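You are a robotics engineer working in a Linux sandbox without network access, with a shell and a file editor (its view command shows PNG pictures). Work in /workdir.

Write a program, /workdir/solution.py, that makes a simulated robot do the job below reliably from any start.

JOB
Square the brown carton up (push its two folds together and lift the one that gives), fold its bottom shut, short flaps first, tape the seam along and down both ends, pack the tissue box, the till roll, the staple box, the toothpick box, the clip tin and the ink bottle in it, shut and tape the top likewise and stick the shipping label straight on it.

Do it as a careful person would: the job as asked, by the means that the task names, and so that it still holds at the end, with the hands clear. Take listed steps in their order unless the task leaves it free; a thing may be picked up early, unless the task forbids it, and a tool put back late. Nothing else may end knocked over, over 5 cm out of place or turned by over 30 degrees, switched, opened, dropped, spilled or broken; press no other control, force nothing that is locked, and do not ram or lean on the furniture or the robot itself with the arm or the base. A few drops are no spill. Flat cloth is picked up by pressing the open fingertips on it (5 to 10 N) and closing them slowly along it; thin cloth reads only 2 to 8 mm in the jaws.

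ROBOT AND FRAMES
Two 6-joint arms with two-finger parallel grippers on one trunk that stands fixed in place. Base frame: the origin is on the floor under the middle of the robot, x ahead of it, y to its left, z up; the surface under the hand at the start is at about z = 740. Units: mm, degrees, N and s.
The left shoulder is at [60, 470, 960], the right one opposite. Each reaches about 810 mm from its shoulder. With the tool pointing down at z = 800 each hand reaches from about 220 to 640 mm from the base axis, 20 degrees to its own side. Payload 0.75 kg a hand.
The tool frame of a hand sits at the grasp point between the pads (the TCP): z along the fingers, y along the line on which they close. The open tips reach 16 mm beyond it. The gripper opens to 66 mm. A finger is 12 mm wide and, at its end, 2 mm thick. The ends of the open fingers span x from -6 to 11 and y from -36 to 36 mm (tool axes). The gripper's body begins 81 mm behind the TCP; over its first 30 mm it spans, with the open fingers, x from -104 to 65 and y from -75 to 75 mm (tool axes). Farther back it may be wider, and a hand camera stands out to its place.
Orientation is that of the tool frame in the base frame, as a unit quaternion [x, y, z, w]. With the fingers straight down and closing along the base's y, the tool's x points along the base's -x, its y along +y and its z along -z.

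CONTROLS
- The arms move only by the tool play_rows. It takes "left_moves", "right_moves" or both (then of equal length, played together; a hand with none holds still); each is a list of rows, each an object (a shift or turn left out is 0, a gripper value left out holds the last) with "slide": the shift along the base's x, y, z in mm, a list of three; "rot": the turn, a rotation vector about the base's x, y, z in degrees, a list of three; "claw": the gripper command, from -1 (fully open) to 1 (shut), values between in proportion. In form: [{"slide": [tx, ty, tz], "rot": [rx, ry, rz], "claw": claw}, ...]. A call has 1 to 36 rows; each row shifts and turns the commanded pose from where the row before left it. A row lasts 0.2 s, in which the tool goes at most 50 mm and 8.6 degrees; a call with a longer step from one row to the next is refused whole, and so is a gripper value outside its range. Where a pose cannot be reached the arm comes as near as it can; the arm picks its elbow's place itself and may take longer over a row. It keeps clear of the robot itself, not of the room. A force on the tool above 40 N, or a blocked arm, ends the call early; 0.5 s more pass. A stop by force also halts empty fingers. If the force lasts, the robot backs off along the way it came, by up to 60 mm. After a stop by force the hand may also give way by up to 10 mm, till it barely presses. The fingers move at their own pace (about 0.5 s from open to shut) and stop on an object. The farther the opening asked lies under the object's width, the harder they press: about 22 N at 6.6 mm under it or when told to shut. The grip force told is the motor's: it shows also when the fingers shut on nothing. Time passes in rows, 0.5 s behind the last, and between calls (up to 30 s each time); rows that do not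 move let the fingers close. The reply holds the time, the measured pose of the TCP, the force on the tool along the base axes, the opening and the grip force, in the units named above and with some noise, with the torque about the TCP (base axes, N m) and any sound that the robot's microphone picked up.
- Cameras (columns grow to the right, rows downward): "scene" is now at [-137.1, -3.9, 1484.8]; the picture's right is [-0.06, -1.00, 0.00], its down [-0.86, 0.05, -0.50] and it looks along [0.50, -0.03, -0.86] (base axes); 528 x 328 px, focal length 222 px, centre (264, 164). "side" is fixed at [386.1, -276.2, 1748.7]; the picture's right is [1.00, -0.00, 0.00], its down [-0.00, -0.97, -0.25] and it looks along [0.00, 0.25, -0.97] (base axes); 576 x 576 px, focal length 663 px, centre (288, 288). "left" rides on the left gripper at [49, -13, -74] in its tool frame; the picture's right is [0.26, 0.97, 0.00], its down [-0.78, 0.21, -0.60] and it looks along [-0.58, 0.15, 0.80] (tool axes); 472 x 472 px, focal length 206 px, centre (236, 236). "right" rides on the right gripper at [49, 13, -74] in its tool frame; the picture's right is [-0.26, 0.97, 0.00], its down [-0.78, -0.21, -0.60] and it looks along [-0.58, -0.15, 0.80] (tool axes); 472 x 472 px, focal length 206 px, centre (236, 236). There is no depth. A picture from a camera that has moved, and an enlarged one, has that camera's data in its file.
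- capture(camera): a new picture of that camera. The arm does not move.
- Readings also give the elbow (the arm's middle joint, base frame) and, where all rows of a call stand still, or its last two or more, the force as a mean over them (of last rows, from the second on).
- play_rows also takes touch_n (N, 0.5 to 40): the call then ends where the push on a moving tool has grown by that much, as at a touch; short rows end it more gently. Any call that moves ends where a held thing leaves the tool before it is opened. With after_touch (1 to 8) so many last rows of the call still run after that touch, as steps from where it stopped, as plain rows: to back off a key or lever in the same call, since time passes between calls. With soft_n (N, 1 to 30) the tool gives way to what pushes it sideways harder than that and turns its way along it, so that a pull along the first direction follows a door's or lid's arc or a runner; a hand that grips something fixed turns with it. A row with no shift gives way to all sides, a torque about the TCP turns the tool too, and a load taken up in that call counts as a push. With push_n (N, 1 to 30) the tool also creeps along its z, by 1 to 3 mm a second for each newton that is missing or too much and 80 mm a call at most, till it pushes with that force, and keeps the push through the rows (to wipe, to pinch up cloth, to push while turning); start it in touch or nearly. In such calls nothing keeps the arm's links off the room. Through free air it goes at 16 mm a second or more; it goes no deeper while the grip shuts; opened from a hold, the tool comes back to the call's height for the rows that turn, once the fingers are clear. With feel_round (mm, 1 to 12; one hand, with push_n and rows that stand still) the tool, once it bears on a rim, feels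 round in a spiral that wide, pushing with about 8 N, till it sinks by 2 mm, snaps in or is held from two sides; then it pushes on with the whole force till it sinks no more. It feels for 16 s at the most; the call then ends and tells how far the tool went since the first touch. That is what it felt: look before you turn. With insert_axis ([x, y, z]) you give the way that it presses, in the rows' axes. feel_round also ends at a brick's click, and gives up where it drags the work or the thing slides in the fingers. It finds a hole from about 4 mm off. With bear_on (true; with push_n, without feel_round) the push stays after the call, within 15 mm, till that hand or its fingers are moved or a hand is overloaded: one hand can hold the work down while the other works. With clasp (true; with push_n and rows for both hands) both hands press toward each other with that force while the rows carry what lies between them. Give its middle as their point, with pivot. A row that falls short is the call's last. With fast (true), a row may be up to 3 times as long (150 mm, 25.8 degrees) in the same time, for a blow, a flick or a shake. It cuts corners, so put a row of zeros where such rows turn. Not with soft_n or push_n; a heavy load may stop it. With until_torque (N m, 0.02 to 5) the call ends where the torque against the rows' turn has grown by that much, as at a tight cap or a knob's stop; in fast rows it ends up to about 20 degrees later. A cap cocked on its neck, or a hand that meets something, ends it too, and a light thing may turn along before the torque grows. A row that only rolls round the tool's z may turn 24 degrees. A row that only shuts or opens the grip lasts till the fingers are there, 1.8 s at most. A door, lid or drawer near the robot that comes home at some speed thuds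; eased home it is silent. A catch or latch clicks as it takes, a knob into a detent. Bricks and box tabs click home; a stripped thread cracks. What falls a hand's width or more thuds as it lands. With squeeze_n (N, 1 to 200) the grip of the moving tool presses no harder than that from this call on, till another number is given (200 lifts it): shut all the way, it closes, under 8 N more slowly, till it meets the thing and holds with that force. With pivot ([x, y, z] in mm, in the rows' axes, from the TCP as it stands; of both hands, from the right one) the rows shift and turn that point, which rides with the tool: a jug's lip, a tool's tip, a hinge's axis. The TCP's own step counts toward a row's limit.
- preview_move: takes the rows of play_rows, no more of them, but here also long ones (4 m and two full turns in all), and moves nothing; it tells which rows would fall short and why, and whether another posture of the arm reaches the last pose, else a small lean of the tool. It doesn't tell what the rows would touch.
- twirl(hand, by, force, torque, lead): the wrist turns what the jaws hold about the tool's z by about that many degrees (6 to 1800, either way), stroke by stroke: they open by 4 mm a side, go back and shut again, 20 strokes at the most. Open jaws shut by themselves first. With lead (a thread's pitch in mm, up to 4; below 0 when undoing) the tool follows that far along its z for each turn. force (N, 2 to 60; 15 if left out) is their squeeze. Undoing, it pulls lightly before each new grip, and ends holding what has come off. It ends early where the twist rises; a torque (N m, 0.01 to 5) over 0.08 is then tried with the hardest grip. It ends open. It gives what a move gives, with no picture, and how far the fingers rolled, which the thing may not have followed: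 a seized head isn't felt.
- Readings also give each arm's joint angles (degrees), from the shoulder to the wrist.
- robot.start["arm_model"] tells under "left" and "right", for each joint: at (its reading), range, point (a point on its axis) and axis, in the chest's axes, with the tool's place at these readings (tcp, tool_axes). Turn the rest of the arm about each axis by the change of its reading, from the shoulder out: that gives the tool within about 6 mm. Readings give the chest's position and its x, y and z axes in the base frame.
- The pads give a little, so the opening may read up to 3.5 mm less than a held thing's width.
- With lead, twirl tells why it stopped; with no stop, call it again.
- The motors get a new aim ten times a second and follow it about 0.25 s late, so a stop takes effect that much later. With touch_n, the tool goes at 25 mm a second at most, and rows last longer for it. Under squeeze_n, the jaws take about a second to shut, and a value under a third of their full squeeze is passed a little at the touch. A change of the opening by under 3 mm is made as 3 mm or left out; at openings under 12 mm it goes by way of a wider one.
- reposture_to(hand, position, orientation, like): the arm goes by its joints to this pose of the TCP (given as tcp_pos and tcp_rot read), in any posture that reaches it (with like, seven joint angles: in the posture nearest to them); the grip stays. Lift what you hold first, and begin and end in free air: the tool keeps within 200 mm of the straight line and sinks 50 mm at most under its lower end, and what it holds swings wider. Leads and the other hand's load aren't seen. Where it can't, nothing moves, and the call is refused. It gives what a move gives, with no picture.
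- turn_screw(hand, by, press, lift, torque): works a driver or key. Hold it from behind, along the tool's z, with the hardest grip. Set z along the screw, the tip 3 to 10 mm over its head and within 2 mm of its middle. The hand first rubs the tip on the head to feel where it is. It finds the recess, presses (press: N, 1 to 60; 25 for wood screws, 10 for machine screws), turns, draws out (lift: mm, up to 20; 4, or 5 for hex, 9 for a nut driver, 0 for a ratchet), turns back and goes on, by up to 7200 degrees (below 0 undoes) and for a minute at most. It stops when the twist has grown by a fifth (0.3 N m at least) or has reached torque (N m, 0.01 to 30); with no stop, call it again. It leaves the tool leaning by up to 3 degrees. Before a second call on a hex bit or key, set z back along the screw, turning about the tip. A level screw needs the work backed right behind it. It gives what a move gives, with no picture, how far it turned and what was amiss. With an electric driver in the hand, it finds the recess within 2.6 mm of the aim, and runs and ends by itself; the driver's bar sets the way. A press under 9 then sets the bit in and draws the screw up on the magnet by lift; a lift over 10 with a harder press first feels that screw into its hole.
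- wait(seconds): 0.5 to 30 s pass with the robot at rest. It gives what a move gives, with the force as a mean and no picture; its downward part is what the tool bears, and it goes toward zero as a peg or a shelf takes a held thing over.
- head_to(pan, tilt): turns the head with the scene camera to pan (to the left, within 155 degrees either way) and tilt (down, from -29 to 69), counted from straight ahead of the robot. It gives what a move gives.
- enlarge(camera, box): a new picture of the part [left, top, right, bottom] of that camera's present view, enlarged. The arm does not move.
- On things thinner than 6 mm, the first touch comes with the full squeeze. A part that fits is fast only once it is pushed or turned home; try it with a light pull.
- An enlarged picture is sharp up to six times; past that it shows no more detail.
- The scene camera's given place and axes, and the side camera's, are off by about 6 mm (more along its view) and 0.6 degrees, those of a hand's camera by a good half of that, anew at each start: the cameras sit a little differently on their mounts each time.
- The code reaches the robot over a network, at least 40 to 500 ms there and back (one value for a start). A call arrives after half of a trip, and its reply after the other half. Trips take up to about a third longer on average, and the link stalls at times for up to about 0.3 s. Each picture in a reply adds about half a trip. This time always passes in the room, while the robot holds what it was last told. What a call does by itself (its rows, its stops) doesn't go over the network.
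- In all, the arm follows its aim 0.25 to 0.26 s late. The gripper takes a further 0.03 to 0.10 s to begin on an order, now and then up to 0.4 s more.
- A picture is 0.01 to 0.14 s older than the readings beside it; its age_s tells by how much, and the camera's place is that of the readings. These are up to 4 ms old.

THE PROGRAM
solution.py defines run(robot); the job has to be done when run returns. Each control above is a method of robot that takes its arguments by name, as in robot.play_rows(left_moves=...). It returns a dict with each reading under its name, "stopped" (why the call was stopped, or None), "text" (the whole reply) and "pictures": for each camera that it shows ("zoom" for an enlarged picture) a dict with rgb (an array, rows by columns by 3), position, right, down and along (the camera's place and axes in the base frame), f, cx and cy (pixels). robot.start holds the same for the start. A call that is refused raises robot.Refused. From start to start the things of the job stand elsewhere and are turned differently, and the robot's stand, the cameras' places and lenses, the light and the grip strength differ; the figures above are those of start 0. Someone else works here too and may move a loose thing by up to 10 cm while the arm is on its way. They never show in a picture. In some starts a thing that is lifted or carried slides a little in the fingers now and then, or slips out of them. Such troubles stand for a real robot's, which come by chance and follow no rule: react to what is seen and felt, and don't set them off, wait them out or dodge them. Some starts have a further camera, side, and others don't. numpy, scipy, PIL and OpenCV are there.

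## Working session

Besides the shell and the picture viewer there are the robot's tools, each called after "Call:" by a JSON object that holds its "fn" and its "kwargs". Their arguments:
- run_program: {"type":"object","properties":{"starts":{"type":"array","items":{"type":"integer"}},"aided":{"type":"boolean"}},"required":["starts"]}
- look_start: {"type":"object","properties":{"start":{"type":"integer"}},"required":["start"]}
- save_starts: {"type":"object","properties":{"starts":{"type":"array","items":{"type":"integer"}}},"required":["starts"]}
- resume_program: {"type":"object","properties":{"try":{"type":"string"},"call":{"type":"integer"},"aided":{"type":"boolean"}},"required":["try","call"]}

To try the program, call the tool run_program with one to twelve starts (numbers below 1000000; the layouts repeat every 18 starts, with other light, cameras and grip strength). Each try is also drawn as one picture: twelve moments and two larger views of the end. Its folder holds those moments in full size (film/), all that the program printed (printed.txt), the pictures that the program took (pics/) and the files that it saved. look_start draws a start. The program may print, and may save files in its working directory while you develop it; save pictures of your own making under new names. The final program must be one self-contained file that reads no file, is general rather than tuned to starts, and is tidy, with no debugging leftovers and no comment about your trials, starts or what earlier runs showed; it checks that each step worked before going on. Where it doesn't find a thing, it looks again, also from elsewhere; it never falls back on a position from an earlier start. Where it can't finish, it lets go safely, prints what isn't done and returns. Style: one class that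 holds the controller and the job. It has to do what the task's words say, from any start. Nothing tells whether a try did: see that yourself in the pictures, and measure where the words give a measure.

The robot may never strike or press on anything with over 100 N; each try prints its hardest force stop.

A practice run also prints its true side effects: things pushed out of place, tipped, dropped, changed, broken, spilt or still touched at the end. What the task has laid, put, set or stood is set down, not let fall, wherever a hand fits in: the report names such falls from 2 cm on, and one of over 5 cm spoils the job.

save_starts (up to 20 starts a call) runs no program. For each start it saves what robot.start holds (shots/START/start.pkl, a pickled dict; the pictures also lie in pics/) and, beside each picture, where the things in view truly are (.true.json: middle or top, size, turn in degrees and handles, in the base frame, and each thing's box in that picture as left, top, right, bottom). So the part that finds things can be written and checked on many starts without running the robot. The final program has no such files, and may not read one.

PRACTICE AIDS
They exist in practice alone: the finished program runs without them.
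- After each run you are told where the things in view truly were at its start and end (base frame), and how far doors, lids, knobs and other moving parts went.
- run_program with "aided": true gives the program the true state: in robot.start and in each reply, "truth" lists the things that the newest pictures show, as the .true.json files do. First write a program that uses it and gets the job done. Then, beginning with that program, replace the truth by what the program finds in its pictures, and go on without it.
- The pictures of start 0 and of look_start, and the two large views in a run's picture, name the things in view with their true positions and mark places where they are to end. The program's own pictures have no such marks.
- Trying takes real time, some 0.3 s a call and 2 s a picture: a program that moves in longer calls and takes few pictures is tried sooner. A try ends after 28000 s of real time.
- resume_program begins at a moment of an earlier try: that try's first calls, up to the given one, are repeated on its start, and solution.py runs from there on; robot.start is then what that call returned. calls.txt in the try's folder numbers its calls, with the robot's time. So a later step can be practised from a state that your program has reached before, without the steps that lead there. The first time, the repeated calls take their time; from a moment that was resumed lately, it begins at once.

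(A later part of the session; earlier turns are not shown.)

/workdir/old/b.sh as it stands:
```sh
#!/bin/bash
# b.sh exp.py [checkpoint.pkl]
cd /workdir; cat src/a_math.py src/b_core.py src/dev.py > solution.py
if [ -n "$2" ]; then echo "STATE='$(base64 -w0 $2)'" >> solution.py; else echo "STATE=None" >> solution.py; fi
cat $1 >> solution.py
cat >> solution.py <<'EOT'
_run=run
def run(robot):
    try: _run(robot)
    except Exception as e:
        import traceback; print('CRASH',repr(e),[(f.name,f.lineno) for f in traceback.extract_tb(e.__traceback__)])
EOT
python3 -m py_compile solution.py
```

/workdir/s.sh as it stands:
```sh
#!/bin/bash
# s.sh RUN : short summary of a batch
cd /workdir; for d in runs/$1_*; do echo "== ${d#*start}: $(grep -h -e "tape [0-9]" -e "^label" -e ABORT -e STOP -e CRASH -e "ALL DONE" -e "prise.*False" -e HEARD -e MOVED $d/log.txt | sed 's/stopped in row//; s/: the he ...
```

```bash
cd /workdir && ./s.sh 154 | sed 's/label creep dz [^;]*;//g'
```

```text
== 396: [127] STOP  1 (right) left;[332] T 555554543 999999999;[351] STOP  2 (right) left;ABORT suppressed the right hand finds no way to carry the toothpick box ['pack_next', 'stow', 'carry', 'plan_carry'];ABORT suppressed the right hand finds no way to carry the tissue box ['pack_next', 'stow', 'carry', 'plan_carry'];ABORT suppressed the right hand finds no way to carry the till roll ['pack_next', 'stow', 'carry', 'plan_carry'];ABORT suppressed the right hand finds no way to carry the ink bottle ['pack_next', 'stow', 'carry', 'plan_carry'];[783] T 676666663 999999999;label q=0.83 at [-23 -42] yaw -0.5;ALL DONE;
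== 398: [125] STOP  2 (right) left;[333] T 989999996 765444333;ABORT suppressed the right hand finds no way to carry the staple box ['pack_next', 'stow', 'carry', 'plan_carry'];ABORT suppressed the right hand finds no way to carry the tissue box ['pack_next', 'stow', 'carry', 'plan_carry'];[764] T 433333344 665554444;label q=0.84 at [-27 -42] yaw -0.3;ALL DONE;
== 399: [128] STOP  2 (right) left;[346] T 444555554 777677889;[363] STOP  3 (right) left;ABORT suppressed the right hand finds no way to carry the staple box ['pack_next', 'stow', 'carry', 'plan_carry'];ABORT suppressed the right hand finds no way to carry the toothpick box ['pack_next', 'stow', 'carry', 'plan_carry'];[433] closer left toothpick box MOVED q=0.13;ABORT suppressed the toothpick box has been moved ['pack', 'pack_next', 'pass_on', 'carry'];ABORT suppressed the right hand finds no way to carry the toothpick box ['pack_next', 'stow', 'carry', 'plan_carry'];ABORT suppressed the right hand finds no way to carry the tissue box ['pack_next', 'stow', 'carry', 'plan_carry'];ABORT suppressed the right hand finds no way to carry the tissue box ['pack_next', 'stow', 'carry', 'plan_carry'];ABORT suppressed the right hand finds no way to carry the tissue box ['pack_next', 'stow', 'carry', 'plan_carry'];ABORT suppressed the right hand finds no way to carry the tissue box ['pack_next', 'stow', 'carry', 'plan_carry'];ABORT suppressed the fingers miss the tissue box ['pack', 'pack_next', 'stow', 'carry'];ABORT suppressed the right hand finds no way to carry the tissue box ['pack_next', 'stow', 'carry', 'plan_carry'];ABORT suppressed the right hand finds no way to carry the tissue box ['pack_next', 'stow', 'carry', 'plan_carry'];ABORT suppressed the right hand finds no way to carry the tissue box ['pack_next', 'stow',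 'carry', 'plan_carry'];ABORT suppressed the right hand finds no way to carry the tissue box ['pack_next', 'stow', 'carry', 'plan_carry'];ABORT suppressed the right hand finds no way to carry the tissue box ['pack_next', 'stow', 'carry', 'plan_carry'];ABORT suppressed the right hand finds no way to carry the tissue box ['pack_next', 'stow', 'carry', 'plan_carry'];ABORT suppressed the right hand finds no way to carry the tissue box ['pack_next', 'stow', 'carry', 'plan_carry'];ABORT suppressed the right hand finds no way to carry the tissue box ['pack_next', 'stow', 'carry', 'plan_carry'];ABORT suppressed the right hand finds no way to carry the tissue box ['pack_next', 'stow', 'carry', 'plan_carry'];ABORT suppressed the right hand finds no way to carry the clip tin ['pack_next', 'stow', 'carry', 'plan_carry'];ABORT suppressed the right hand finds no way to carry the till roll ['pack_next', 'stow', 'carry', 'plan_carry'];ABORT suppressed the right hand finds no way to carry the ink bottle ['pack_next', 'stow', 'carry', 'plan_carry'];[1130] T 666555555 999999999;label q=0.81 at [-16 -41] yaw -0.5;ALL DONE;
== 400: [126] STOP  1 (right) left;[321] T 776666651 776666555;ABORT suppressed the right hand finds no way to carry the toothpick box ['pack_next', 'stow', 'carry', 'plan_carry'];ABORT suppressed the right hand finds no way to carry the tissue box ['pack_next', 'stow', 'carry', 'plan_carry'];ABORT suppressed the right hand finds no way to carry the clip tin ['pack_next', 'stow', 'carry', 'plan_carry'];[506] closer right clip tin MOVED q=0.06;ABORT suppressed the clip tin has been moved ['pack', 'pack_next', 'stow', 'carry'];ABORT suppressed the right hand finds no way to carry the till roll ['pack_next', 'stow', 'carry', 'plan_carry'];ABORT suppressed the right hand finds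 no way to carry the ink bottle ['pack_next', 'stow', 'carry', 'plan_carry'];[792] T 888888888 776666555;ABORT suppressed the label is not to be seen ['make_sure', 'find_label', 'seek', 'seek'];label q=0.83 at [-31 -40] yaw 0.0;ALL DONE;
== 401: prise 1.3 False ground 5.9 dent 11;prise 2.2 False ground 5.7 dent 12;[402] T 999999999 655444333;ABORT suppressed the right hand finds no way to carry the staple box ['pack_next', 'stow', 'carry', 'plan_carry'];ABORT suppressed the right hand finds no way to carry the toothpick box ['pack_next', 'stow', 'carry', 'plan_carry'];ABORT suppressed the right hand finds no way to carry the tissue box ['pack_next', 'stow', 'carry', 'plan_carry'];ABORT suppressed the right hand finds no way to carry the clip tin ['pack_next', 'stow', 'carry', 'plan_carry'];ABORT suppressed the right hand finds no way to carry the till roll ['pack_next', 'stow', 'carry', 'plan_carry'];ABORT suppressed the right hand finds no way to carry the ink bottle ['pack_next', 'stow', 'carry', 'plan_carry'];[912] T 999887773 878778787;[926] STOP  3 (left) left;label q=0.81 at [-33 -37] yaw -0.6;ALL DONE;
== 403: prise 1.3 False ground 7.8 dent 14;[165] STOP  3 (right) left;[359] T 877766555 998766655;ABORT suppressed the right hand finds no way to carry the toothpick box ['pack_next', 'stow', 'carry', 'plan_carry'];ABORT suppressed the right hand finds no way to carry the tissue box ['pack_next', 'stow', 'carry', 'plan_carry'];ABORT suppressed the right hand finds no way to carry the till roll ['pack_next', 'stow', 'carry', 'plan_carry'];ABORT suppressed the right hand finds no way to carry the ink bottle ['pack_next', 'stow', 'carry', 'plan_carry'];[798] T 555555555 888777677;label q=0.82 at [-26 -41] yaw -0.1;ALL DONE;
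== 404: [131] STOP  1 (right) left;[332] T 455566555 999999999;ABORT suppressed the right hand finds no way to carry the staple box ['pack_next', 'stow', 'carry', 'plan_carry'];[406] STOP  6 (right) left;ABORT suppressed a thing has slipped out of the right hand ['pack', 'pack_next', 'stow', 'carry'];ABORT suppressed the right hand finds no way to carry the toothpick box ['pack_next', 'stow', 'carry', 'plan_carry'];ABORT suppressed the right hand finds no way to carry the tissue box ['pack_next', 'stow', 'carry', 'plan_carry'];ABORT suppressed the right hand finds no way to carry the clip tin ['pack_next', 'stow', 'carry', 'plan_carry'];ABORT suppressed the right hand finds no way to carry the till roll ['pack_next', 'stow', 'carry', 'plan_carry'];ABORT suppressed the right hand finds no way to carry the ink bottle ['pack_next', 'stow', 'carry', 'plan_carry'];[755] ABORT InterruptedError('no tape comes off the gun');ABORT suppressed no tape comes off the gun ['tape', 'tape_seam', 'tape_seam', 'lay_tape'];[774] tape 919999999999999999998 010000000 011100000;[834] ABORT InterruptedError('no tape comes off the gun');ABORT suppressed no tape comes off the gun ['tape', 'tape_seam', 'tape_seam', 'lay_tape'];[854] tape 939999997999999999999 000000000 000000000;[990] T 666666651 999989887;label q=0.81 at [-28 -43] yaw 0.1;ALL DONE;
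== 405: prise 1.3 False ground 10.4 dent 14;[168] STOP  1 (right) left;[384] T 455555444 999999999;[404] STOP  3 (right) left;ABORT suppressed the right hand finds no way to carry the staple box ['pack_next', 'stow', 'carry', 'plan_carry'];ABORT suppressed the right hand finds no way to carry the toothpick box ['pack_next', 'stow', 'carry', 'plan_carry'];ABORT suppressed the right hand finds no way to carry the tissue box ['pack_next', 'stow', 'carry', 'plan_carry'];ABORT suppressed the right hand finds no way to carry the clip tin ['pack_next', 'stow', 'carry', 'plan_carry'];ABORT suppressed the right hand finds no way to carry the till roll ['pack_next', 'stow', 'carry', 'plan_carry'];ABORT suppressed the right hand finds no way to carry the ink bottle ['pack_next', 'stow', 'carry', 'plan_carry'];[924] T 555556555 999999998;label q=0.82 at [-32 -38] yaw 0.0;ALL DONE;
== 407: [132] STOP  2 (right) left;[336] T 445555666 853433333;ABORT suppressed the right hand finds no way to carry the staple box ['pack_next', 'stow', 'carry', 'plan_carry'];ABORT suppressed the left hand finds no way to carry the staple box ['pack_next', 'pass_on', 'carry', 'plan_carry'];ABORT suppressed the right hand finds no way to carry the staple box ['pack_next', 'pass_on', 'carry', 'plan_carry'];ABORT suppressed the left hand finds no way to draw the staple box ['pack_next', 'draw_near', 'choose'];ABORT suppressed the right hand finds no way to carry the staple box ['pack_next', 'stow', 'carry', 'plan_carry'];ABORT suppressed the left hand finds no way to carry the staple box ['pack_next', 'pass_on', 'carry', 'plan_carry'];ABORT suppressed the right hand finds no way to carry the staple box ['pack_next', 'pass_on', 'carry', 'plan_carry'];ABORT suppressed the right hand finds no way to carry the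 staple box ['pack_next', 'stow', 'carry', 'plan_carry'];ABORT suppressed the fingers miss the staple box ['pack', 'pack_next', 'pass_on', 'carry'];ABORT suppressed the right hand finds no way to carry the staple box ['pack_next', 'stow', 'carry', 'plan_carry'];ABORT suppressed the right hand finds no way to carry the toothpick box ['pack_next', 'stow', 'carry', 'plan_carry'];ABORT suppressed the right hand finds no way to carry the tissue box ['pack_next', 'stow', 'carry', 'plan_carry'];ABORT suppressed the right hand finds no way to carry the clip tin ['pack_next', 'stow', 'carry', 'plan_carry'];ABORT suppressed the right hand finds no way to carry the till roll ['pack_next', 'stow', 'carry', 'plan_carry'];ABORT suppressed the right hand finds no way to carry the ink bottle ['pack_next', 'stow', 'carry', 'plan_carry'];[916] T 455555666 444444454;label q=0.84 at [-37 -42] yaw 0.2;ALL DONE;
== 409: [140] STOP  2 (right) left;[343] T 777767763 665444333;ABORT suppressed the right hand finds no way to carry the staple box ['pack_next', 'stow', 'carry', 'plan_carry'];ABORT suppressed the left hand finds no way to carry the staple box ['pack_next', 'pass_on', 'carry', 'plan_carry'];ABORT suppressed the right hand finds no way to carry the staple box ['pack_next', 'pass_on', 'carry', 'plan_carry'];ABORT suppressed the left hand finds no way to draw the staple box ['pack_next', 'draw_near', 'choose'];ABORT suppressed the right hand finds no way to carry the staple box ['pack_next', 'stow', 'carry', 'plan_carry'];ABORT suppressed the left hand finds no way to carry the staple box ['pack_next', 'pass_on', 'carry', 'plan_carry'];ABORT suppressed the right hand finds no way to carry the staple box ['pack_next', 'pass_on', 'carry', 'plan_carry'];ABORT suppressed the right hand finds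 no way to carry the staple box ['pack_next', 'stow', 'carry', 'plan_carry'];ABORT suppressed the left hand finds no way to carry the staple box ['pack_next', 'pass_on', 'carry', 'plan_carry'];ABORT suppressed the right hand finds no way to carry the staple box ['pack_next', 'pass_on', 'carry', 'plan_carry'];ABORT suppressed the right hand finds no way to carry the staple box ['pack_next', 'stow', 'carry', 'plan_carry'];ABORT suppressed the left hand finds no way to carry the staple box ['pack_next', 'pass_on', 'carry', 'plan_carry'];ABORT suppressed the right hand finds no way to carry the staple box ['pack_next', 'pass_on', 'carry', 'plan_carry'];ABORT suppressed the left hand finds no way to draw the staple box ['pack_next', 'draw_near', 'choose'];ABORT suppressed the fingers miss the toothpick box ['pack', 'pack_next', 'set_aside', 'carry'];ABORT suppressed the right hand finds no way to carry the staple box ['pack_next', 'stow', 'carry', 'plan_carry'];ABORT suppressed the left hand finds no way to carry the staple box ['pack_next', 'pass_on', 'carry', 'plan_carry'];ABORT suppressed the right hand finds no way to carry the staple box ['pack_next', 'pass_on', 'carry', 'plan_carry'];ABORT suppressed the left hand finds no way to draw the staple box ['pack_next', 'draw_near', 'choose'];ABORT suppressed the right hand finds no way to carry the staple box ['pack_next', 'stow', 'carry', 'plan_carry'];ABORT suppressed the right hand finds no way to carry the toothpick box ['pack_next', 'stow', 'carry', 'plan_carry'];ABORT suppressed the right hand finds no way to carry the tissue box ['pack_next', 'stow', 'carry', 'plan_carry'];ABORT suppressed the left hand finds no way to carry the tissue box ['pack_next', 'pass_on', 'carry', 'plan_carry'];ABORT suppressed the right hand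 finds no way to carry the tissue box ['pack_next', 'pass_on', 'carry', 'plan_carry'];ABORT suppressed the right hand finds no way to carry the tissue box ['pack_next', 'stow', 'carry', 'plan_carry'];ABORT suppressed the left hand finds no way to carry the tissue box ['pack_next', 'pass_on', 'carry', 'plan_carry'];ABORT suppressed the right hand finds no way to carry the tissue box ['pack_next', 'pass_on', 'carry', 'plan_carry'];ABORT suppressed the left hand finds no way to draw the tissue box ['pack_next', 'draw_near', 'choose'];ABORT suppressed the right hand finds no way to carry the tissue box ['pack_next', 'stow', 'carry', 'plan_carry'];ABORT suppressed the left hand finds no way to carry the tissue box ['pack_next', 'pass_on', 'carry', 'plan_carry'];ABORT suppressed the right hand finds no way to carry the tissue box ['pack_next', 'pass_on', 'carry', 'plan_carry'];ABORT suppressed the right hand finds no way to carry the tissue box ['pack_next', 'stow', 'carry', 'plan_carry'];ABORT suppressed the right hand finds no way to carry the clip tin ['pack_next', 'stow', 'carry', 'plan_carry'];[728] STOP  4 (right) left;[728] HEARD thud;ABORT suppressed a thing has slipped out of the right hand ['pack', 'pack_next', 'stow', 'carry'];ABORT suppressed the clip tin has fallen over ['pack_next', 'stow'];ABORT suppressed the right hand finds no way to carry the till roll ['pack_next', 'stow', 'carry', 'plan_carry'];ABORT suppressed the right hand finds no way to carry the ink bottle ['pack_next', 'stow', 'carry', 'plan_carry'];[1068] T 655655545 887766555;label q=0.81 at [-37 -41] yaw -0.5;ALL DONE;
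== 411: [331] T 444444442 999999999;ABORT suppressed the right hand finds no way to carry the staple box ['pack_next', 'stow', 'carry', 'plan_carry'];ABORT suppressed the right hand finds no way to carry the toothpick box ['pack_next', 'stow', 'carry', 'plan_carry'];ABORT suppressed the right hand finds no way to carry the tissue box ['pack_next', 'stow', 'carry', 'plan_carry'];ABORT suppressed the right hand finds no way to carry the clip tin ['pack_next', 'stow', 'carry', 'plan_carry'];ABORT suppressed the right hand finds no way to carry the till roll ['pack_next', 'stow', 'carry', 'plan_carry'];ABORT suppressed the right hand finds no way to carry the ink bottle ['pack_next', 'stow', 'carry', 'plan_carry'];[826] T 777778772 999999999;label q=0.83 at [-25 -40] yaw -1.5;ALL DONE;
== 413: [127] STOP  3 (right) left;[327] T 689999992 766544444;[346] STOP  3 (right) left;ABORT suppressed the right hand finds no way to carry the staple box ['pack_next', 'stow', 'carry', 'plan_carry'];ABORT suppressed the right hand finds no way to carry the tissue box ['pack_next', 'stow', 'carry', 'plan_carry'];ABORT suppressed the right hand finds no way to carry the ink bottle ['pack_next', 'stow', 'carry', 'plan_carry'];[539] STOP  6 (left) left;ABORT suppressed a thing has slipped out of the left hand ['pack', 'pack_next', 'pass_on', 'carry'];ABORT suppressed the right hand finds no way to carry the ink bottle ['pack_next', 'stow', 'carry', 'plan_carry'];[763] T 334444441 544445544;label q=0.83 at [-26 -41] yaw -0.1;ALL DONE;
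```

```bash
cd /workdir && cat c.sh && cat b.sh && cat s.sh && cat l.sh && wc -l src/*.py && ls
```

```text
#!/bin/bash
# clean build
cd /workdir; cat src/[0-9]*.py > solution.py; python3 -m py_compile solution.py; python3 -m pyflakes solution.py 2>/dev/null; wc -l solution.py
#!/bin/bash
# b.sh exp.py [checkpoint.pkl]
cd /workdir; cat src/[0-9]*.py src/dev.py > solution.py
if [ -n "$2" ]; then echo "STATE='$(base64 -w0 $2)'" >> solution.py; else echo "STATE=None" >> solution.py; fi
cat $1 >> solution.py
cat >> solution.py <<'EOT'
_run=run
def run(robot):
    try: _run(robot)
    except Exception as e:
        print('CRASH',repr(e),[(f.name,f.lineno) for f in traceback.extract_tb(e.__traceback__)][2:])
    robot.head_to(pan=120,tilt=-20)
EOT
python3 -m py_compile solution.py
#!/bin/bash
# s.sh RUN : short summary of a batch
cd /workdir; for d in runs/$1_*; do echo "== ${d#*start}: $(grep -h -e "tape [0-9]" -e "^label" -e ABORT -e STOP -e CRASH -e "ALL DONE" -e "prise.*False" -e HEARD -e MOVED $d/log.txt | sed 's/stopped in row//; s/: the held thing left.*/ left/; s/tape 9\{21\}/T/; s/^ *//; s/ hand)/)/' | cut -c1-170 | tr '\n' ';')"; done
#!/bin/bash
# l.sh RUN [tail]
grep -v -e "stops so far" -e "^\[[0-9]*\] -\?[0-9.]* [0-9]* -\?[0-9]* [0-9]* " /workdir/runs/$1/log.txt | grep -v "^\[[45][0-9]\] .* moved" | sed 's/  */ /g; s/\[ /[/g; s/ TRUE.*//; s/CHECKPOINT/CK/' | cut -c1-200 | tail -${2:-100}
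   211 src/1_math.py
   209 src/2_shapes.py
   316 src/2_sight.py
   289 src/3_motion.py
   255 src/4_look.py
   199 src/5_square.py
   185 src/6_fold.py
   238 src/7_tape.py
   222 src/8_pack.py
   159 src/9_label.py
   223 src/dev.py
  2506 total
__pycache__
b.sh
c.sh
ck.sh
dry.sh
e.py
full.py
kin.py
l.sh
lib0.py
old
out
peek.py
pics
r.sh
runs
s.sh
shots
solution.py
src
start0
t.sh
tools
v.sh
```

```bash
cd /workdir && ./l.sh 154_start404 400 | grep -v "finds no way" | cut -c1-220 | tail -120
```

```text
views 21 flat [490.6 -125.6 -94. ]
CK 70 square_up t=90
[104] box L [408 -151 -97 37 0 0 0 0] q=0.54x2 off [11 23 1 35] err [3 -2 1 1 0 0 0 0] dz -5
prise 1.3 True ground 0.9 dent 10
[114] th=135 span=147 | l e=[2 0 -5] r=1 f=[5 1 1] op=24 | r e=[2 2 3] r=1 f=[-1 -2 3] op=24
[125] box L [402 -175 -96 77 0 0 0 0] q=0.67x4 off [5 -1 1 -1] err [-1 -1 0 0 0 0 0 0] dz -0
 [131] STOP stopped in row 1 (right hand): the held thing left the tool; the commanded pose is now the measured one
[131] RESYNC left [0.2 -0.4 1.5 0.4 -1.1 0.7]
[131] RESYNC right [-0.3 -0.7 -0.1 0.2 -0.3 -0.8]
[133] release | r e=[-1 1 7] r=1 f=[0 0 -4] op=2
[138] box U [386 -186 -75 68 -1 0 1 0] q=0.67x2 off [1 14 0 -9] err [2 -2 -1 0 -1 0 1 0] dz -1
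CK 138 shut t=217
[145] release | r e=[0 -1 0] r=1 f=[0 0 0] op=3
[150] box U [395 -202 -70 85 -1 0 0 21] q=0.66 off [10 -2 5 -5] err [0 -2 0 0 0 0 0 0] dz -1
[157] release | r e=[0 2 1] r=1 f=[1 -1 -4] op=3
[162] box U [381 -200 -73 88 -1 23 1 21] q=0.64 off [-4 0 2 -2] err [1 -2 0 0 0 1 0 1] dz -1
[169] box U [381 -195 -73 87 -1 103 0 94] q=0.69 off [-1 5 1 0] err [0 -1 0 0 0 2 0 0] dz -1
[181] box U [377 -201 -78 88 60 87 18 88] q=0.65x6 off [-3 -7 -6 0] err [2 -2 0 0 -1 0 0 -1] dz -4
[183] box U [366 -204 -84 89 61 88 30 89] q=0.68x6 off [-11 -3 -6 1] err [1 -1 0 0 0 1 0 0] dz -1
[185] box U [362 -206 -86 89 59 86 49 87] q=0.62x6 off [-5 -1 -2 0] err [0 -1 0 0 -2 -2 0 -1] dz -1
[187] box U [362 -206 -86 89 61 86 68 89] q=0.61x6 off [0 0 0 0] err [0 -1 0 0 0 86 1 0] dz -1
[187] release | l e=[-2 -1 -1] r=1 f=[6 -1 -2] op=4
[196] box U [365 -203 -88 89 43 88 44 84] q=0.71x16 off [3 2 -3 0] err [1 -2 0 0 0 1 0 84] dz -1
CK 196 tape t=319
[214] grip right 21.7 33.0
[217] grasp at [263 237 -33] lean 1 a=1 pin [-7 -4 7] wag [1 -1] q=0.55
[219] grasp at [263 239 -36] lean 1 a=-5 pin [-10 -1 5] wag [2 -2] q=0.58
[221] grasp at [264 242 -37] lean 2 a=-10 pin [-13 2 5] wag [1 -2] q=0.56
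[223] grasp at [272 247 -33] lean -2 a=-14 pin [-15 -3 5] wag [2 1] q=0.57
[225] grasp at [272 248 -35] lean -1 a=-19 pin [-16 -1 4] wag [2 1] q=0.55
[227] grasp at [320 75 -95] lean 0 a=-22 pin [-14 -1 2] wag [0 0] q=0.68
[231] grasp at [136 13 80] lean 20 a=-22 pin [-15 0 2] wag [0 0] q=0.67
[235] grasp at [-142 5 76] lean 30 a=-23 pin [-16 1 2] wag [-1 -1] q=0.72
[240] grasp at [-134 1 -46] lean 7 a=-23 pin [-15 0 4] wag [0 0] q=0.67
[316] grasp at [323 -92 -74] lean -1 a=-12 pin [-19 0 1] wag [-1 0] q=0.70
[325] tape gun [401 -491 -7 0] q=0.62x3 moved 14 err [-4 1 -1] z 748 tilt 0
[332] tape 999999999999999999999 455566555 999999999
CK 333 turn_over t=504
[346] box L [414 -174 -87 92 0 0 0 0] q=0.66x2 off [-6 -5 2 2] err [0 -1 0 0 0 0 -1 0] dz -0
[354] release | r e=[5 -1 6] r=1 f=[-2 -1 2] op=2
[359] box U [424 -273 -94 92 1 0 1 0] q=0.66x2 off [4 -3 1 0] err [-1 -1 0 0 0 0 0 0] dz -0
CK 359 pack t=565
 [406] STOP stopped in row 6 (right hand): the held thing left the tool; the commanded pose is now the measured one
[406] RESYNC left [-0.6 0.4 0.1 -0.4 -0.3 -0.5]
[406] RESYNC right [-0.1 -0. -0.5 -0.3 -0.1 -0.1]
 ABORT suppressed a thing has slipped out of the right hand ['pack', 'pack_next', 'stow', 'carry']
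CK 648 shut t=1029
[655] release | r e=[3 -5 1] r=1 f=[-1 1 3] op=3
[660] box U [385 -207 -78 92 2 0 1 -2] q=0.58 off [0 -7 -3 2] err [-1 -1 0 0 1 0 0 0] dz -1
[669] box U [386 -203 -76 93 1 106 0 96] q=0.65 off [1 4 2 0] err [0 -1 0 0 0 4 0 1] dz -0
[681] box U [379 -210 -82 92 62 89 16 83] q=0.59x6 off [-6 -6 -5 0] err [1 -1 0 0 0 0 1 -4] dz -3
[683] box U [369 -215 -88 92 62 89 28 83] q=0.66x6 off [-10 -5 -6 0] err [0 -1 0 0 0 0 0 -5] dz -2
[685] box U [368 -214 -88 92 61 89 47 85] q=0.67x6 off [-1 0 0 0] err [-1 -1 0 0 1 0 0 -3] dz -0
[687] box U [369 -214 -88 92 61 90 66 85] q=0.66x6 off [0 0 0 0] err [-1 -1 0 0 0 90 1 -4] dz -0
[687] release | l e=[-4 -3 -1] r=0 f=[2 9 -1] op=4
[696] box U [369 -214 -88 92 46 90 45 86] q=0.72x16 off [0 0 0 0] err [0 -1 0 0 2 2 1 86] dz -0
CK 696 tape t=1120
[700] box U [389 -214 -80 92 72 93 81 90] q=0.66 off [20 0 9 0] err [0 -1 0 0 -1 3 26 1] dz -0
[716] grip right 21.7 33.6
[719] grasp at [302 170 58] lean -2 a=2 pin [1 -1 9] wag [-1 3] q=0.59
[721] grasp at [301 169 59] lean -1 a=-3 pin [2 -1 8] wag [-1 2] q=0.57
[723] grasp at [296 170 58] lean -0 a=-8 pin [2 1 7] wag [-1 1] q=0.55
[725] grasp at [298 168 65] lean -0 a=-13 pin [8 1 7] wag [0 1] q=0.50
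[727] grasp at [293 166 66] lean 0 a=-19 pin [9 1 6] wag [0 -1] q=0.52
[729] grasp at [317 5 -7] lean -1 a=-20 pin [-9 -3 7] wag [0 0] q=0.65
[734] grasp at [139 15 78] lean 20 a=-20 pin [-11 -3 7] wag [0 0] q=0.67
[736] grasp at [-137 7 72] lean 29 a=-21 pin [-12 0 6] wag [0 0] q=0.68
[741] grasp at [-138 2 -46] lean 8 a=-20 pin [-12 1 6] wag [0 0] q=0.70
[755] -120.5 -5 -41 6 4.8 0 at [-121 -4 -44] lean 5 a=-19 pin [-13 0 9] wag [0 -7] q=0.69 st [-2 -5 -4] 
[755] ABORT InterruptedError('no tape comes off the gun')
 ABORT suppressed no tape comes off the gun ['tape', 'tape_seam', 'tape_seam', 'lay_tape']
[759] grasp at [282 -181 27] lean -0 a=-19 pin [-14 -1 5] wag [-1 0] q=0.69
[768] box U [386 -209 -81 92 53 91 45 88] q=0.67x2 off [-2 5 -1 0] err [0 -1 0 0 0 2 1 88] dz -0
[774] tape 919999999999999999998 010000000 011100000
[779] box U [406 -209 -72 92 74 91 82 89] q=0.64 off [20 0 8 0] err [0 -1 0 0 0 2 28 1] dz -0
[794] grip right 21.7 32.7
[797] grasp at [312 114 52] lean -1 a=-5 pin [-1 -2 7] wag [1 1] q=0.52
[799] grasp at [299 119 48] lean 1 a=-10 pin [-7 -2 5] wag [1 -2] q=0.53
[801] grasp at [307 121 44] lean -0 a=-16 pin [-13 -3 2] wag [1 0] q=0.59
[803] grasp at [309 126 46] lean -0 a=-19 pin [-15 0 5] wag [1 0] q=0.54
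[805] grasp at [311 121 45] lean -1 a=-27 pin [-13 -2 0] wag [1 0] q=0.59
[807] grasp at [313 -52 -15] lean 0 a=-28 pin [-15 0 0] wag [0 0] q=0.67
[811] grasp at [140 13 80] lean 20 a=-28 pin [-15 0 1] wag [0 0] q=0.65
[815] grasp at [-139 9 74] lean 29 a=-28 pin [-15 0 3] wag [0 0] q=0.68
[818] grasp at [-139 -1 -43] lean 8 a=-28 pin [-14 1 3] wag [0 -1] q=0.69
[834] -120.5 -5 -41 6 3.9 0 at [-122 1 -41] lean 5 a=-28 pin [-17 2 2] wag [2 -7] q=0.72 st [-1 -6 0] 
[834] ABORT InterruptedError('no tape comes off the gun')
 ABORT suppressed no tape comes off the gun ['tape', 'tape_seam', 'tape_seam', 'lay_tape']
[838] grasp at [267 -200 -1] lean -1 a=-9 pin [-25 0 3] wag [-1 0] q=0.69
[854] tape 939999997999999999999 000000000 000000000
[872] grip right 21.7 32.8
[875] grasp at [292 102 41] lean 2 a=-12 pin [-9 -2 6] wag [1 -3] q=0.53
[877] grasp at [307 116 49] lean -1 a=-14 pin [-14 -4 6] wag [2 1] q=0.56
[879] grasp at [304 114 47] lean 1 a=-20 pin [-14 0 6] wag [1 -1] q=0.54
[881] grasp at [306 115 48] lean -0 a=-26 pin [-14 -2 3] wag [2 0] q=0.53
[883] grasp at [308 113 48] lean 0 a=-32 pin [-15 0 0] wag [1 0] q=0.59
[885] grasp at [305 -65 -14] lean 1 a=-33 pin [-14 -1 2] wag [0 0] q=0.68
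[889] grasp at [138 13 80] lean 21 a=-33 pin [-16 0 0] wag [0 0] q=0.66
[894] grasp at [-137 10 73] lean 28 a=-33 pin [-16 0 2] wag [-1 0] q=0.67
[899] grasp at [-142 1 -42] lean 8 a=-33 pin [-16 0 2] wag [0 0] q=0.68
[975] grasp at [252 -236 21] lean -1 a=-18 pin [-19 1 2] wag [-2 0] q=0.68
[990] tape 999999999999999999999 666666651 999989887
CK 991 label_box t=1571
label creep dz [2, 0, 0, 1, 0, 0, 0]
[1004] grip left 0.7 31.9
label q=0.81 at [-28 -43] yaw 0.1
ALL DONE
```

```bash
cd /workdir && cat src/7_tape.py
```

```text
    # ---- taping ----

    def taping(self, along, across, up, lean):
        """The gun's pose with its roller at a place by the seam and its handle leaning ahead."""
        u, v, _ = self.box.R.T
        R = axes(v, Z * sin(lean) - u * cos(lean))
        return self.on_top(along, across, up) - R @ ROLLER, R

    def hold_flap(self):
        """The left hand holds the near flap down, out of the gun's way; tells at what angle to hold the gun."""
        self.go("right", self.astride(55, 80), 66)
        self.settle("right", within=3)
        self.make_sure("carton", self.find_box)
        self.press_flaps(55)
        self.find_box()
        guns = [self.taping(*step[:4]) for step in sum(sum(TAPING, ()), PASSING) + CUTTING[:4]]
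        ways = [(-angle / 4, [holding_gun(*gun, angle, 15) for gun in guns], angle) for angle in range(-55, -19, 5)]
        angle = self.choose("right", "tape the seam", ways, touching=("carton",), others=[PARK], opening=22)
        beside = [self.posture["right"]] + [self.inverse("right", *holding_gun(*gun, angle, 15)) for gun in guns[::2]]
        self.things["taping"], ways = [block for gun in guns for block in gun_blocks(*gun)], []
        self.things["taping"] += [(R, middle, half + 38) for R, middle, half in self.things["trunk"]]
        for off, tilt, roll in product(range(20, 71, 10), range(40, 66, 5), range(0, 360, 15)):
            pose = tip_at(self.on_top(-30, -54, 3), self.box.R @ Rz(off) @ leaning(X, tilt, Y) @ Rz(roll))
            if abs(pose[1][2, 1]) < cos(tilt) - 0.08:
                ways.append((off / 10 + tilt / 5, [pose] * len(beside), pose))
        pose = self.choose("left", "hold the carton", ways, want=15, opening=6, touching=("carton",), others=beside)
        del self.things["taping"]
        self.go("left", moved(pose, 30 * Z), 6)
        self.settle("left", within=2)
        self.move("left", *pose, step=8)
        self.push["left"] = -13 * Z
        self.stay("left")
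        self.leave_seam("right")
        if norm(self.pose("left")[0] - pose[0]) > 15:
            raise Moved("the left hand has slipped off the carton")
        return angle

    def leave_seam(self, h):
        if self.push[h].any():
            self.ease(h)
            self.move(h, *backed(moved(self.goal[h], 25 * Z), 30))

    def raising(self, place, tilts, *grasp):
        """The tool poses that hold the lying gun by its handle and raise it on its nose."""
        p, R = self.lying_gun(*place)
        return [holding_gun(p + R @ (NOSE - Ry(rise) @ NOSE), R @ Ry(rise), 90 - rise - tilt, *grasp)
                for rise, tilt in zip(range(0, 61, 10), np.linspace(*tilts, 7))]

    def carry_gun(self, p, R):
        """Takes the tool to have this pose in the gun's axes."""
        self.held["right"], self.point["right"] = carried(GUN_BALLS, -p @ R, R.T), (ROLLER - p) @ R
        self.load["right"], self.grasp = (GUN_WEIGHT * Z, (GUN_MIDDLE - p) @ R), (p, R)

    def holding(self, p, G, give=0.0):
        """The tool pose that has the held gun at p, G, if it gives by some degrees in the jaws."""
        return p + G @ (GRIP + Rz(give) @ (self.grasp[0] - GRIP)), G @ Rz(give) @ self.grasp[1]

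    def pinch(self):
        """How the jaws hold the gun: the fingers' angle to its handle, and how far back and how high on it."""
        ahead, _, high = self.grasp[0] + 3 * self.grasp[1][:, 2] - GRIP
        return -heading(self.grasp[1][::2, 2]), -ahead, high - 7

    def find_grasp(self):
        """Looks how the gun sits in the hand."""
        (tcp, R), (p, S) = self.pose("right"), self.grasp

        def gun(x):
            G = R @ S.T @ turn(x[3:])
            return tcp + R @ S.T @ (GRIP - p) + G @ (x[:3] - GRIP), G

        view = self.zoom(gun(np.zeros(6))[0], 150)
        slipped = product((-20, 0, 20), [0], [0], (-14, 0, 14), range(-30, 31, 10), (-10, 0, 10))
        for guesses in (np.outer((-4, 0, 4), np.eye(6)[5]), slipped):
            quality, x, _ = self.locate("tape gun", view, lambda x: posed(GUN, *gun(x)), guesses, (4, 3, 3, 3, 3, 2))
            if quality > 0.45:
                p, G = gun(x)
                return self.carry_gun((tcp - p) @ G, G.T @ R)
        raise Trouble("the tape gun is not in the hand")

    def hang_gun(self, tilts, angle=0):
        """Tilts the hand step by step till the gun's weight has swung it to an angle to the fingers."""
        ways = []
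        for x, spin in product((400, 460, 520), (0, 20, 35, 50)):
            poses = [(vec(x, np.clip(self.gun[1], -560, -480), 1080), Rz(spin) @ leaning(X, tilt, Y)) for tilt in tilts]
            ways.append((spin / 10 + norm(poses[0][0] - self.goal["right"][0]) / 20, poses, poses))
        poses = self.choose("right", "hang the gun", ways, touching=("table", "gun board", "sheet"))
        for tilt, pose in zip(tilts, poses):
            self.move("right", *pose, step=15, swing=3)
            now, *place = self.pinch()
            self.carry_gun(*holding_gun(np.zeros(3), np.eye(3), np.clip(now + tilt, -30, 30) - tilt, *place))
            self.find_grasp()
            if self.pinch()[0] < angle + 2:
                break

    def take_gun(self, angle):
        if "tape gun" not in self.things:
            self.park("right")
        self.find_gun()
        ways = []
        for tilts in product((0, 10, 20), (15, 30)):
            poses = self.raising(self.gun, tilts)
            poses.append(moved(poses[-1], (-30, 0, 70)))
            ways.append((sum(tilts) / 5, poses, poses))
        poses = self.choose("right", "the tape gun", ways, opening=60, touching=("tape gun", "table", "gun board"))
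        self.go("right", backed(poses[0], 50), 60)
        self.settle("right", within=3)
        self.make_sure("tape gun", self.find_gun)
        self.move("right", *poses[0], step=12)
        self.settle("right")
        if not 17 < self.grip("right", 0, 200) < 26:
            self.grip("right", 60)
            self.move("right", *backed(poses[0], 70))
            raise Moved("the fingers miss the tape gun's handle")
        del self.things["tape gun"]
        self.carry_gun(*holding_gun(np.zeros(3), np.eye(3), 15))
        self.follow({"right": poses[1:]}, step=14)
        self.hang_gun(range(18 - angle, 49 - angle, 5), angle)
        self.hang_gun([-angle])

    def put_gun_back(self):
        self.hang_gun([-15])
        angle, *place = self.pinch()
        poses = self.raising(self.gun_home, (10, 30 - angle), *place)[::-1]
        self.move("right", *moved(poses[0], 25 * Z), step=15, swing=3)
        self.settle("right", within=3)
        self.unload("right")
        self.follow({"right": poses}, step=10, swing=3, hold=1)
        self.grip("right", 60)
        self.move("right", *backed(poses[-1], 70), step=15)

    def reaching(self, along, across, up, lean):
        """As taping, but the handle leans farther ahead where the arm would be stretched."""
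        while lean < 40 and slack(self.inverse("right", *self.holding(*self.taping(along, across, up, lean)))) < 8:
            lean += 2
        return self.taping(along, across, up, lean)

    def pass_gun(self, steps):
        self.follow({"right": [self.holding(*self.reaching(*step)) for step in steps]}, step=18)

    def roll(self, along, across, up, lean, ahead=0, down=0):
        """Rolls the gun to a place, pushing ahead or down, and looks where it has got to; tells what was heard."""
        push, (p, G) = vec(ahead, 0, -down), self.reaching(along, across, up, lean)
        self.push["right"], give = self.box.R @ push, -ahead * cos(lean - 8) * 1.6
        more = 90 - heading(self.grasp[1][:, 1]) if self.give and not give else give - self.give
        pose = self.holding(p + self.box.R @ (self.felt * (push != 0) + self.steer), G, more)
        if self.move("right", *pose, step=5 if push.any() else 8, swing=1.2 if push.any() else 2):
            raise Moved("the tape gun was stopped")
        heard = str(self.last.get("heard"))
        behind = (pose[0] + pose[1] @ self.point["right"] - self.tip("right")) @ self.box.R - self.steer
        self.steer, self.give = np.clip(self.steer + 0.6 * behind * (push == 0), -35, 35), give
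        self.find_grasp()
        off = (self.tip("right") - self.on_top(along, across, up)) @ self.box.R * (push != 0)
        if norm(off) > 25:
            raise Moved("the roller has slipped off the carton")
        self.felt = np.clip(off, -8, 8)
        return heard

    def lay_tape(self, steps):
        """Rolls the gun along. Where no tape is heard, it presses as hard as the grip bears and tries either side."""
        def unrolls(step, firm, aside):
            return "rip" in self.roll(*np.multiply(step, (1, 1, 1, 1, firm, firm)) + (0, aside, 0, 0, 0, 0))

        laid, firm = steps[0][:3] if unrolls(steps[0], 0.55, 0) else np.inf, 1
        for step in steps:
            for harder, aside in ((0, 0), (0.3, 0), (0.3, 0), (0, 5), (0, -5)):
                strain = math.degrees(math.acos(self.grasp[1][1, 1]))
                firm = np.clip(firm + (harder if strain < 7 else -0.15 * (strain > 8.5)), 0.6, 1.6)
                laid = step[:3] if unrolls(step, firm, aside) else laid
                if norm(np.subtract(step[:3], laid)) < 24:
                    break
            if norm(np.subtract(step[:3], laid)) > 45:
                raise Moved("no tape comes off the gun")

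    def tape_seam(self):
        """Rolls the tape up the left end, along the seam and down the right end, and cuts it."""
        self.go("right", self.holding(*self.taping(*PASSING[0])))
        for steps in (PASSING[1:3], PASSING[3:]):
            self.settle("right", within=2)
            self.find_grasp()
            self.pass_gun(steps)
        self.settle("right", within=1)
        self.find_grasp()
        self.felt, self.steer, self.give = np.zeros(3), np.zeros(3), 0
        for free, laying in TAPING:
            for step in free + free[-1:] * 3:
                if norm(self.tip("right") - self.on_top(*step[:3])) > 3.5:
                    self.roll(*step)
            self.lay_tape(laying)
        for step in CUTTING:
            if self.roll(*step).endswith("snap"):
                break
        self.expect(90, 90, 90, 90)

    def lift_gun(self):
        """Takes the gun off the carton and past its right end."""
        along = (self.tip("right") - self.box.middle) @ self.box.R[:, 0]
        self.ease("right")
        if along > LONG:
            self.follow({"right": [moved(self.goal["right"], self.box.R @ by) for by in ((35, 0, 10), (80, 0, 60))]})
        else:
            self.pass_gun(PASSING[-2::-1] if along < -LONG else ((along, 0, 80, 15), PASSING[0]))

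    def tape_contrast(self, view, marks):
        """How much the strip on which the tape belongs differs from the card beside it, at each of some marks."""
        across = np.array(marks)[:, None] + np.outer(range(-40, 41, 2), self.box.R[:, 1])
        shades = np.log(sample(view.rgb, project(view, across)) + 3)
        return np.linalg.norm(shades[:, 12:29].mean(1) - shades[:, np.r_[:5, -5:0]].mean(1), axis=1)

    def bare_length(self):
        """How many mm of the seam and of the ends' upper parts show no tape."""
        seam = [self.on_top(along, 0) for along in range(-100, 101, 2)]
        contrasts = [self.tape_contrast(self.zoom(self.on_top(0, 0), 130), seam)]
        for h in HANDS:
            end = [self.on_top(side(h) * (LONG + BOARD), 0, -down) for down in range(12, 47, 2)]
            contrasts.append(self.tape_contrast(self.glance(h, self.on_top(side(h) * 220, -40, 90), end[-1]), end))
            self.park(h)
        return 2 * (np.concatenate(contrasts) < 0.07).sum()

    def tape(self):
        for _ in range(4):
            self.bring(TAPING_PLACE)
            with suppress(Moved, Trouble):
                self.attempt(self.take_gun, self.hold_flap())
                self.find_box(self.box._replace(upper=(90, 90, 52, 90)))
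                self.tape_seam()
            if len(self.held["right"]):
                with suppress(Moved):
                    self.lift_gun()
                    self.leave_seam("left")
                    self.put_gun_back()
            self.leave_seam("left")
            self.park(*HANDS)
            self.find_gun()
            self.find_box(self.box._replace(upper=(50, 90, 50, 90)))
            if self.bare_length() < 10:
                return self.expect(90, 90, 90, 90)
        raise Trouble("the tape does not stay on the seam")
```

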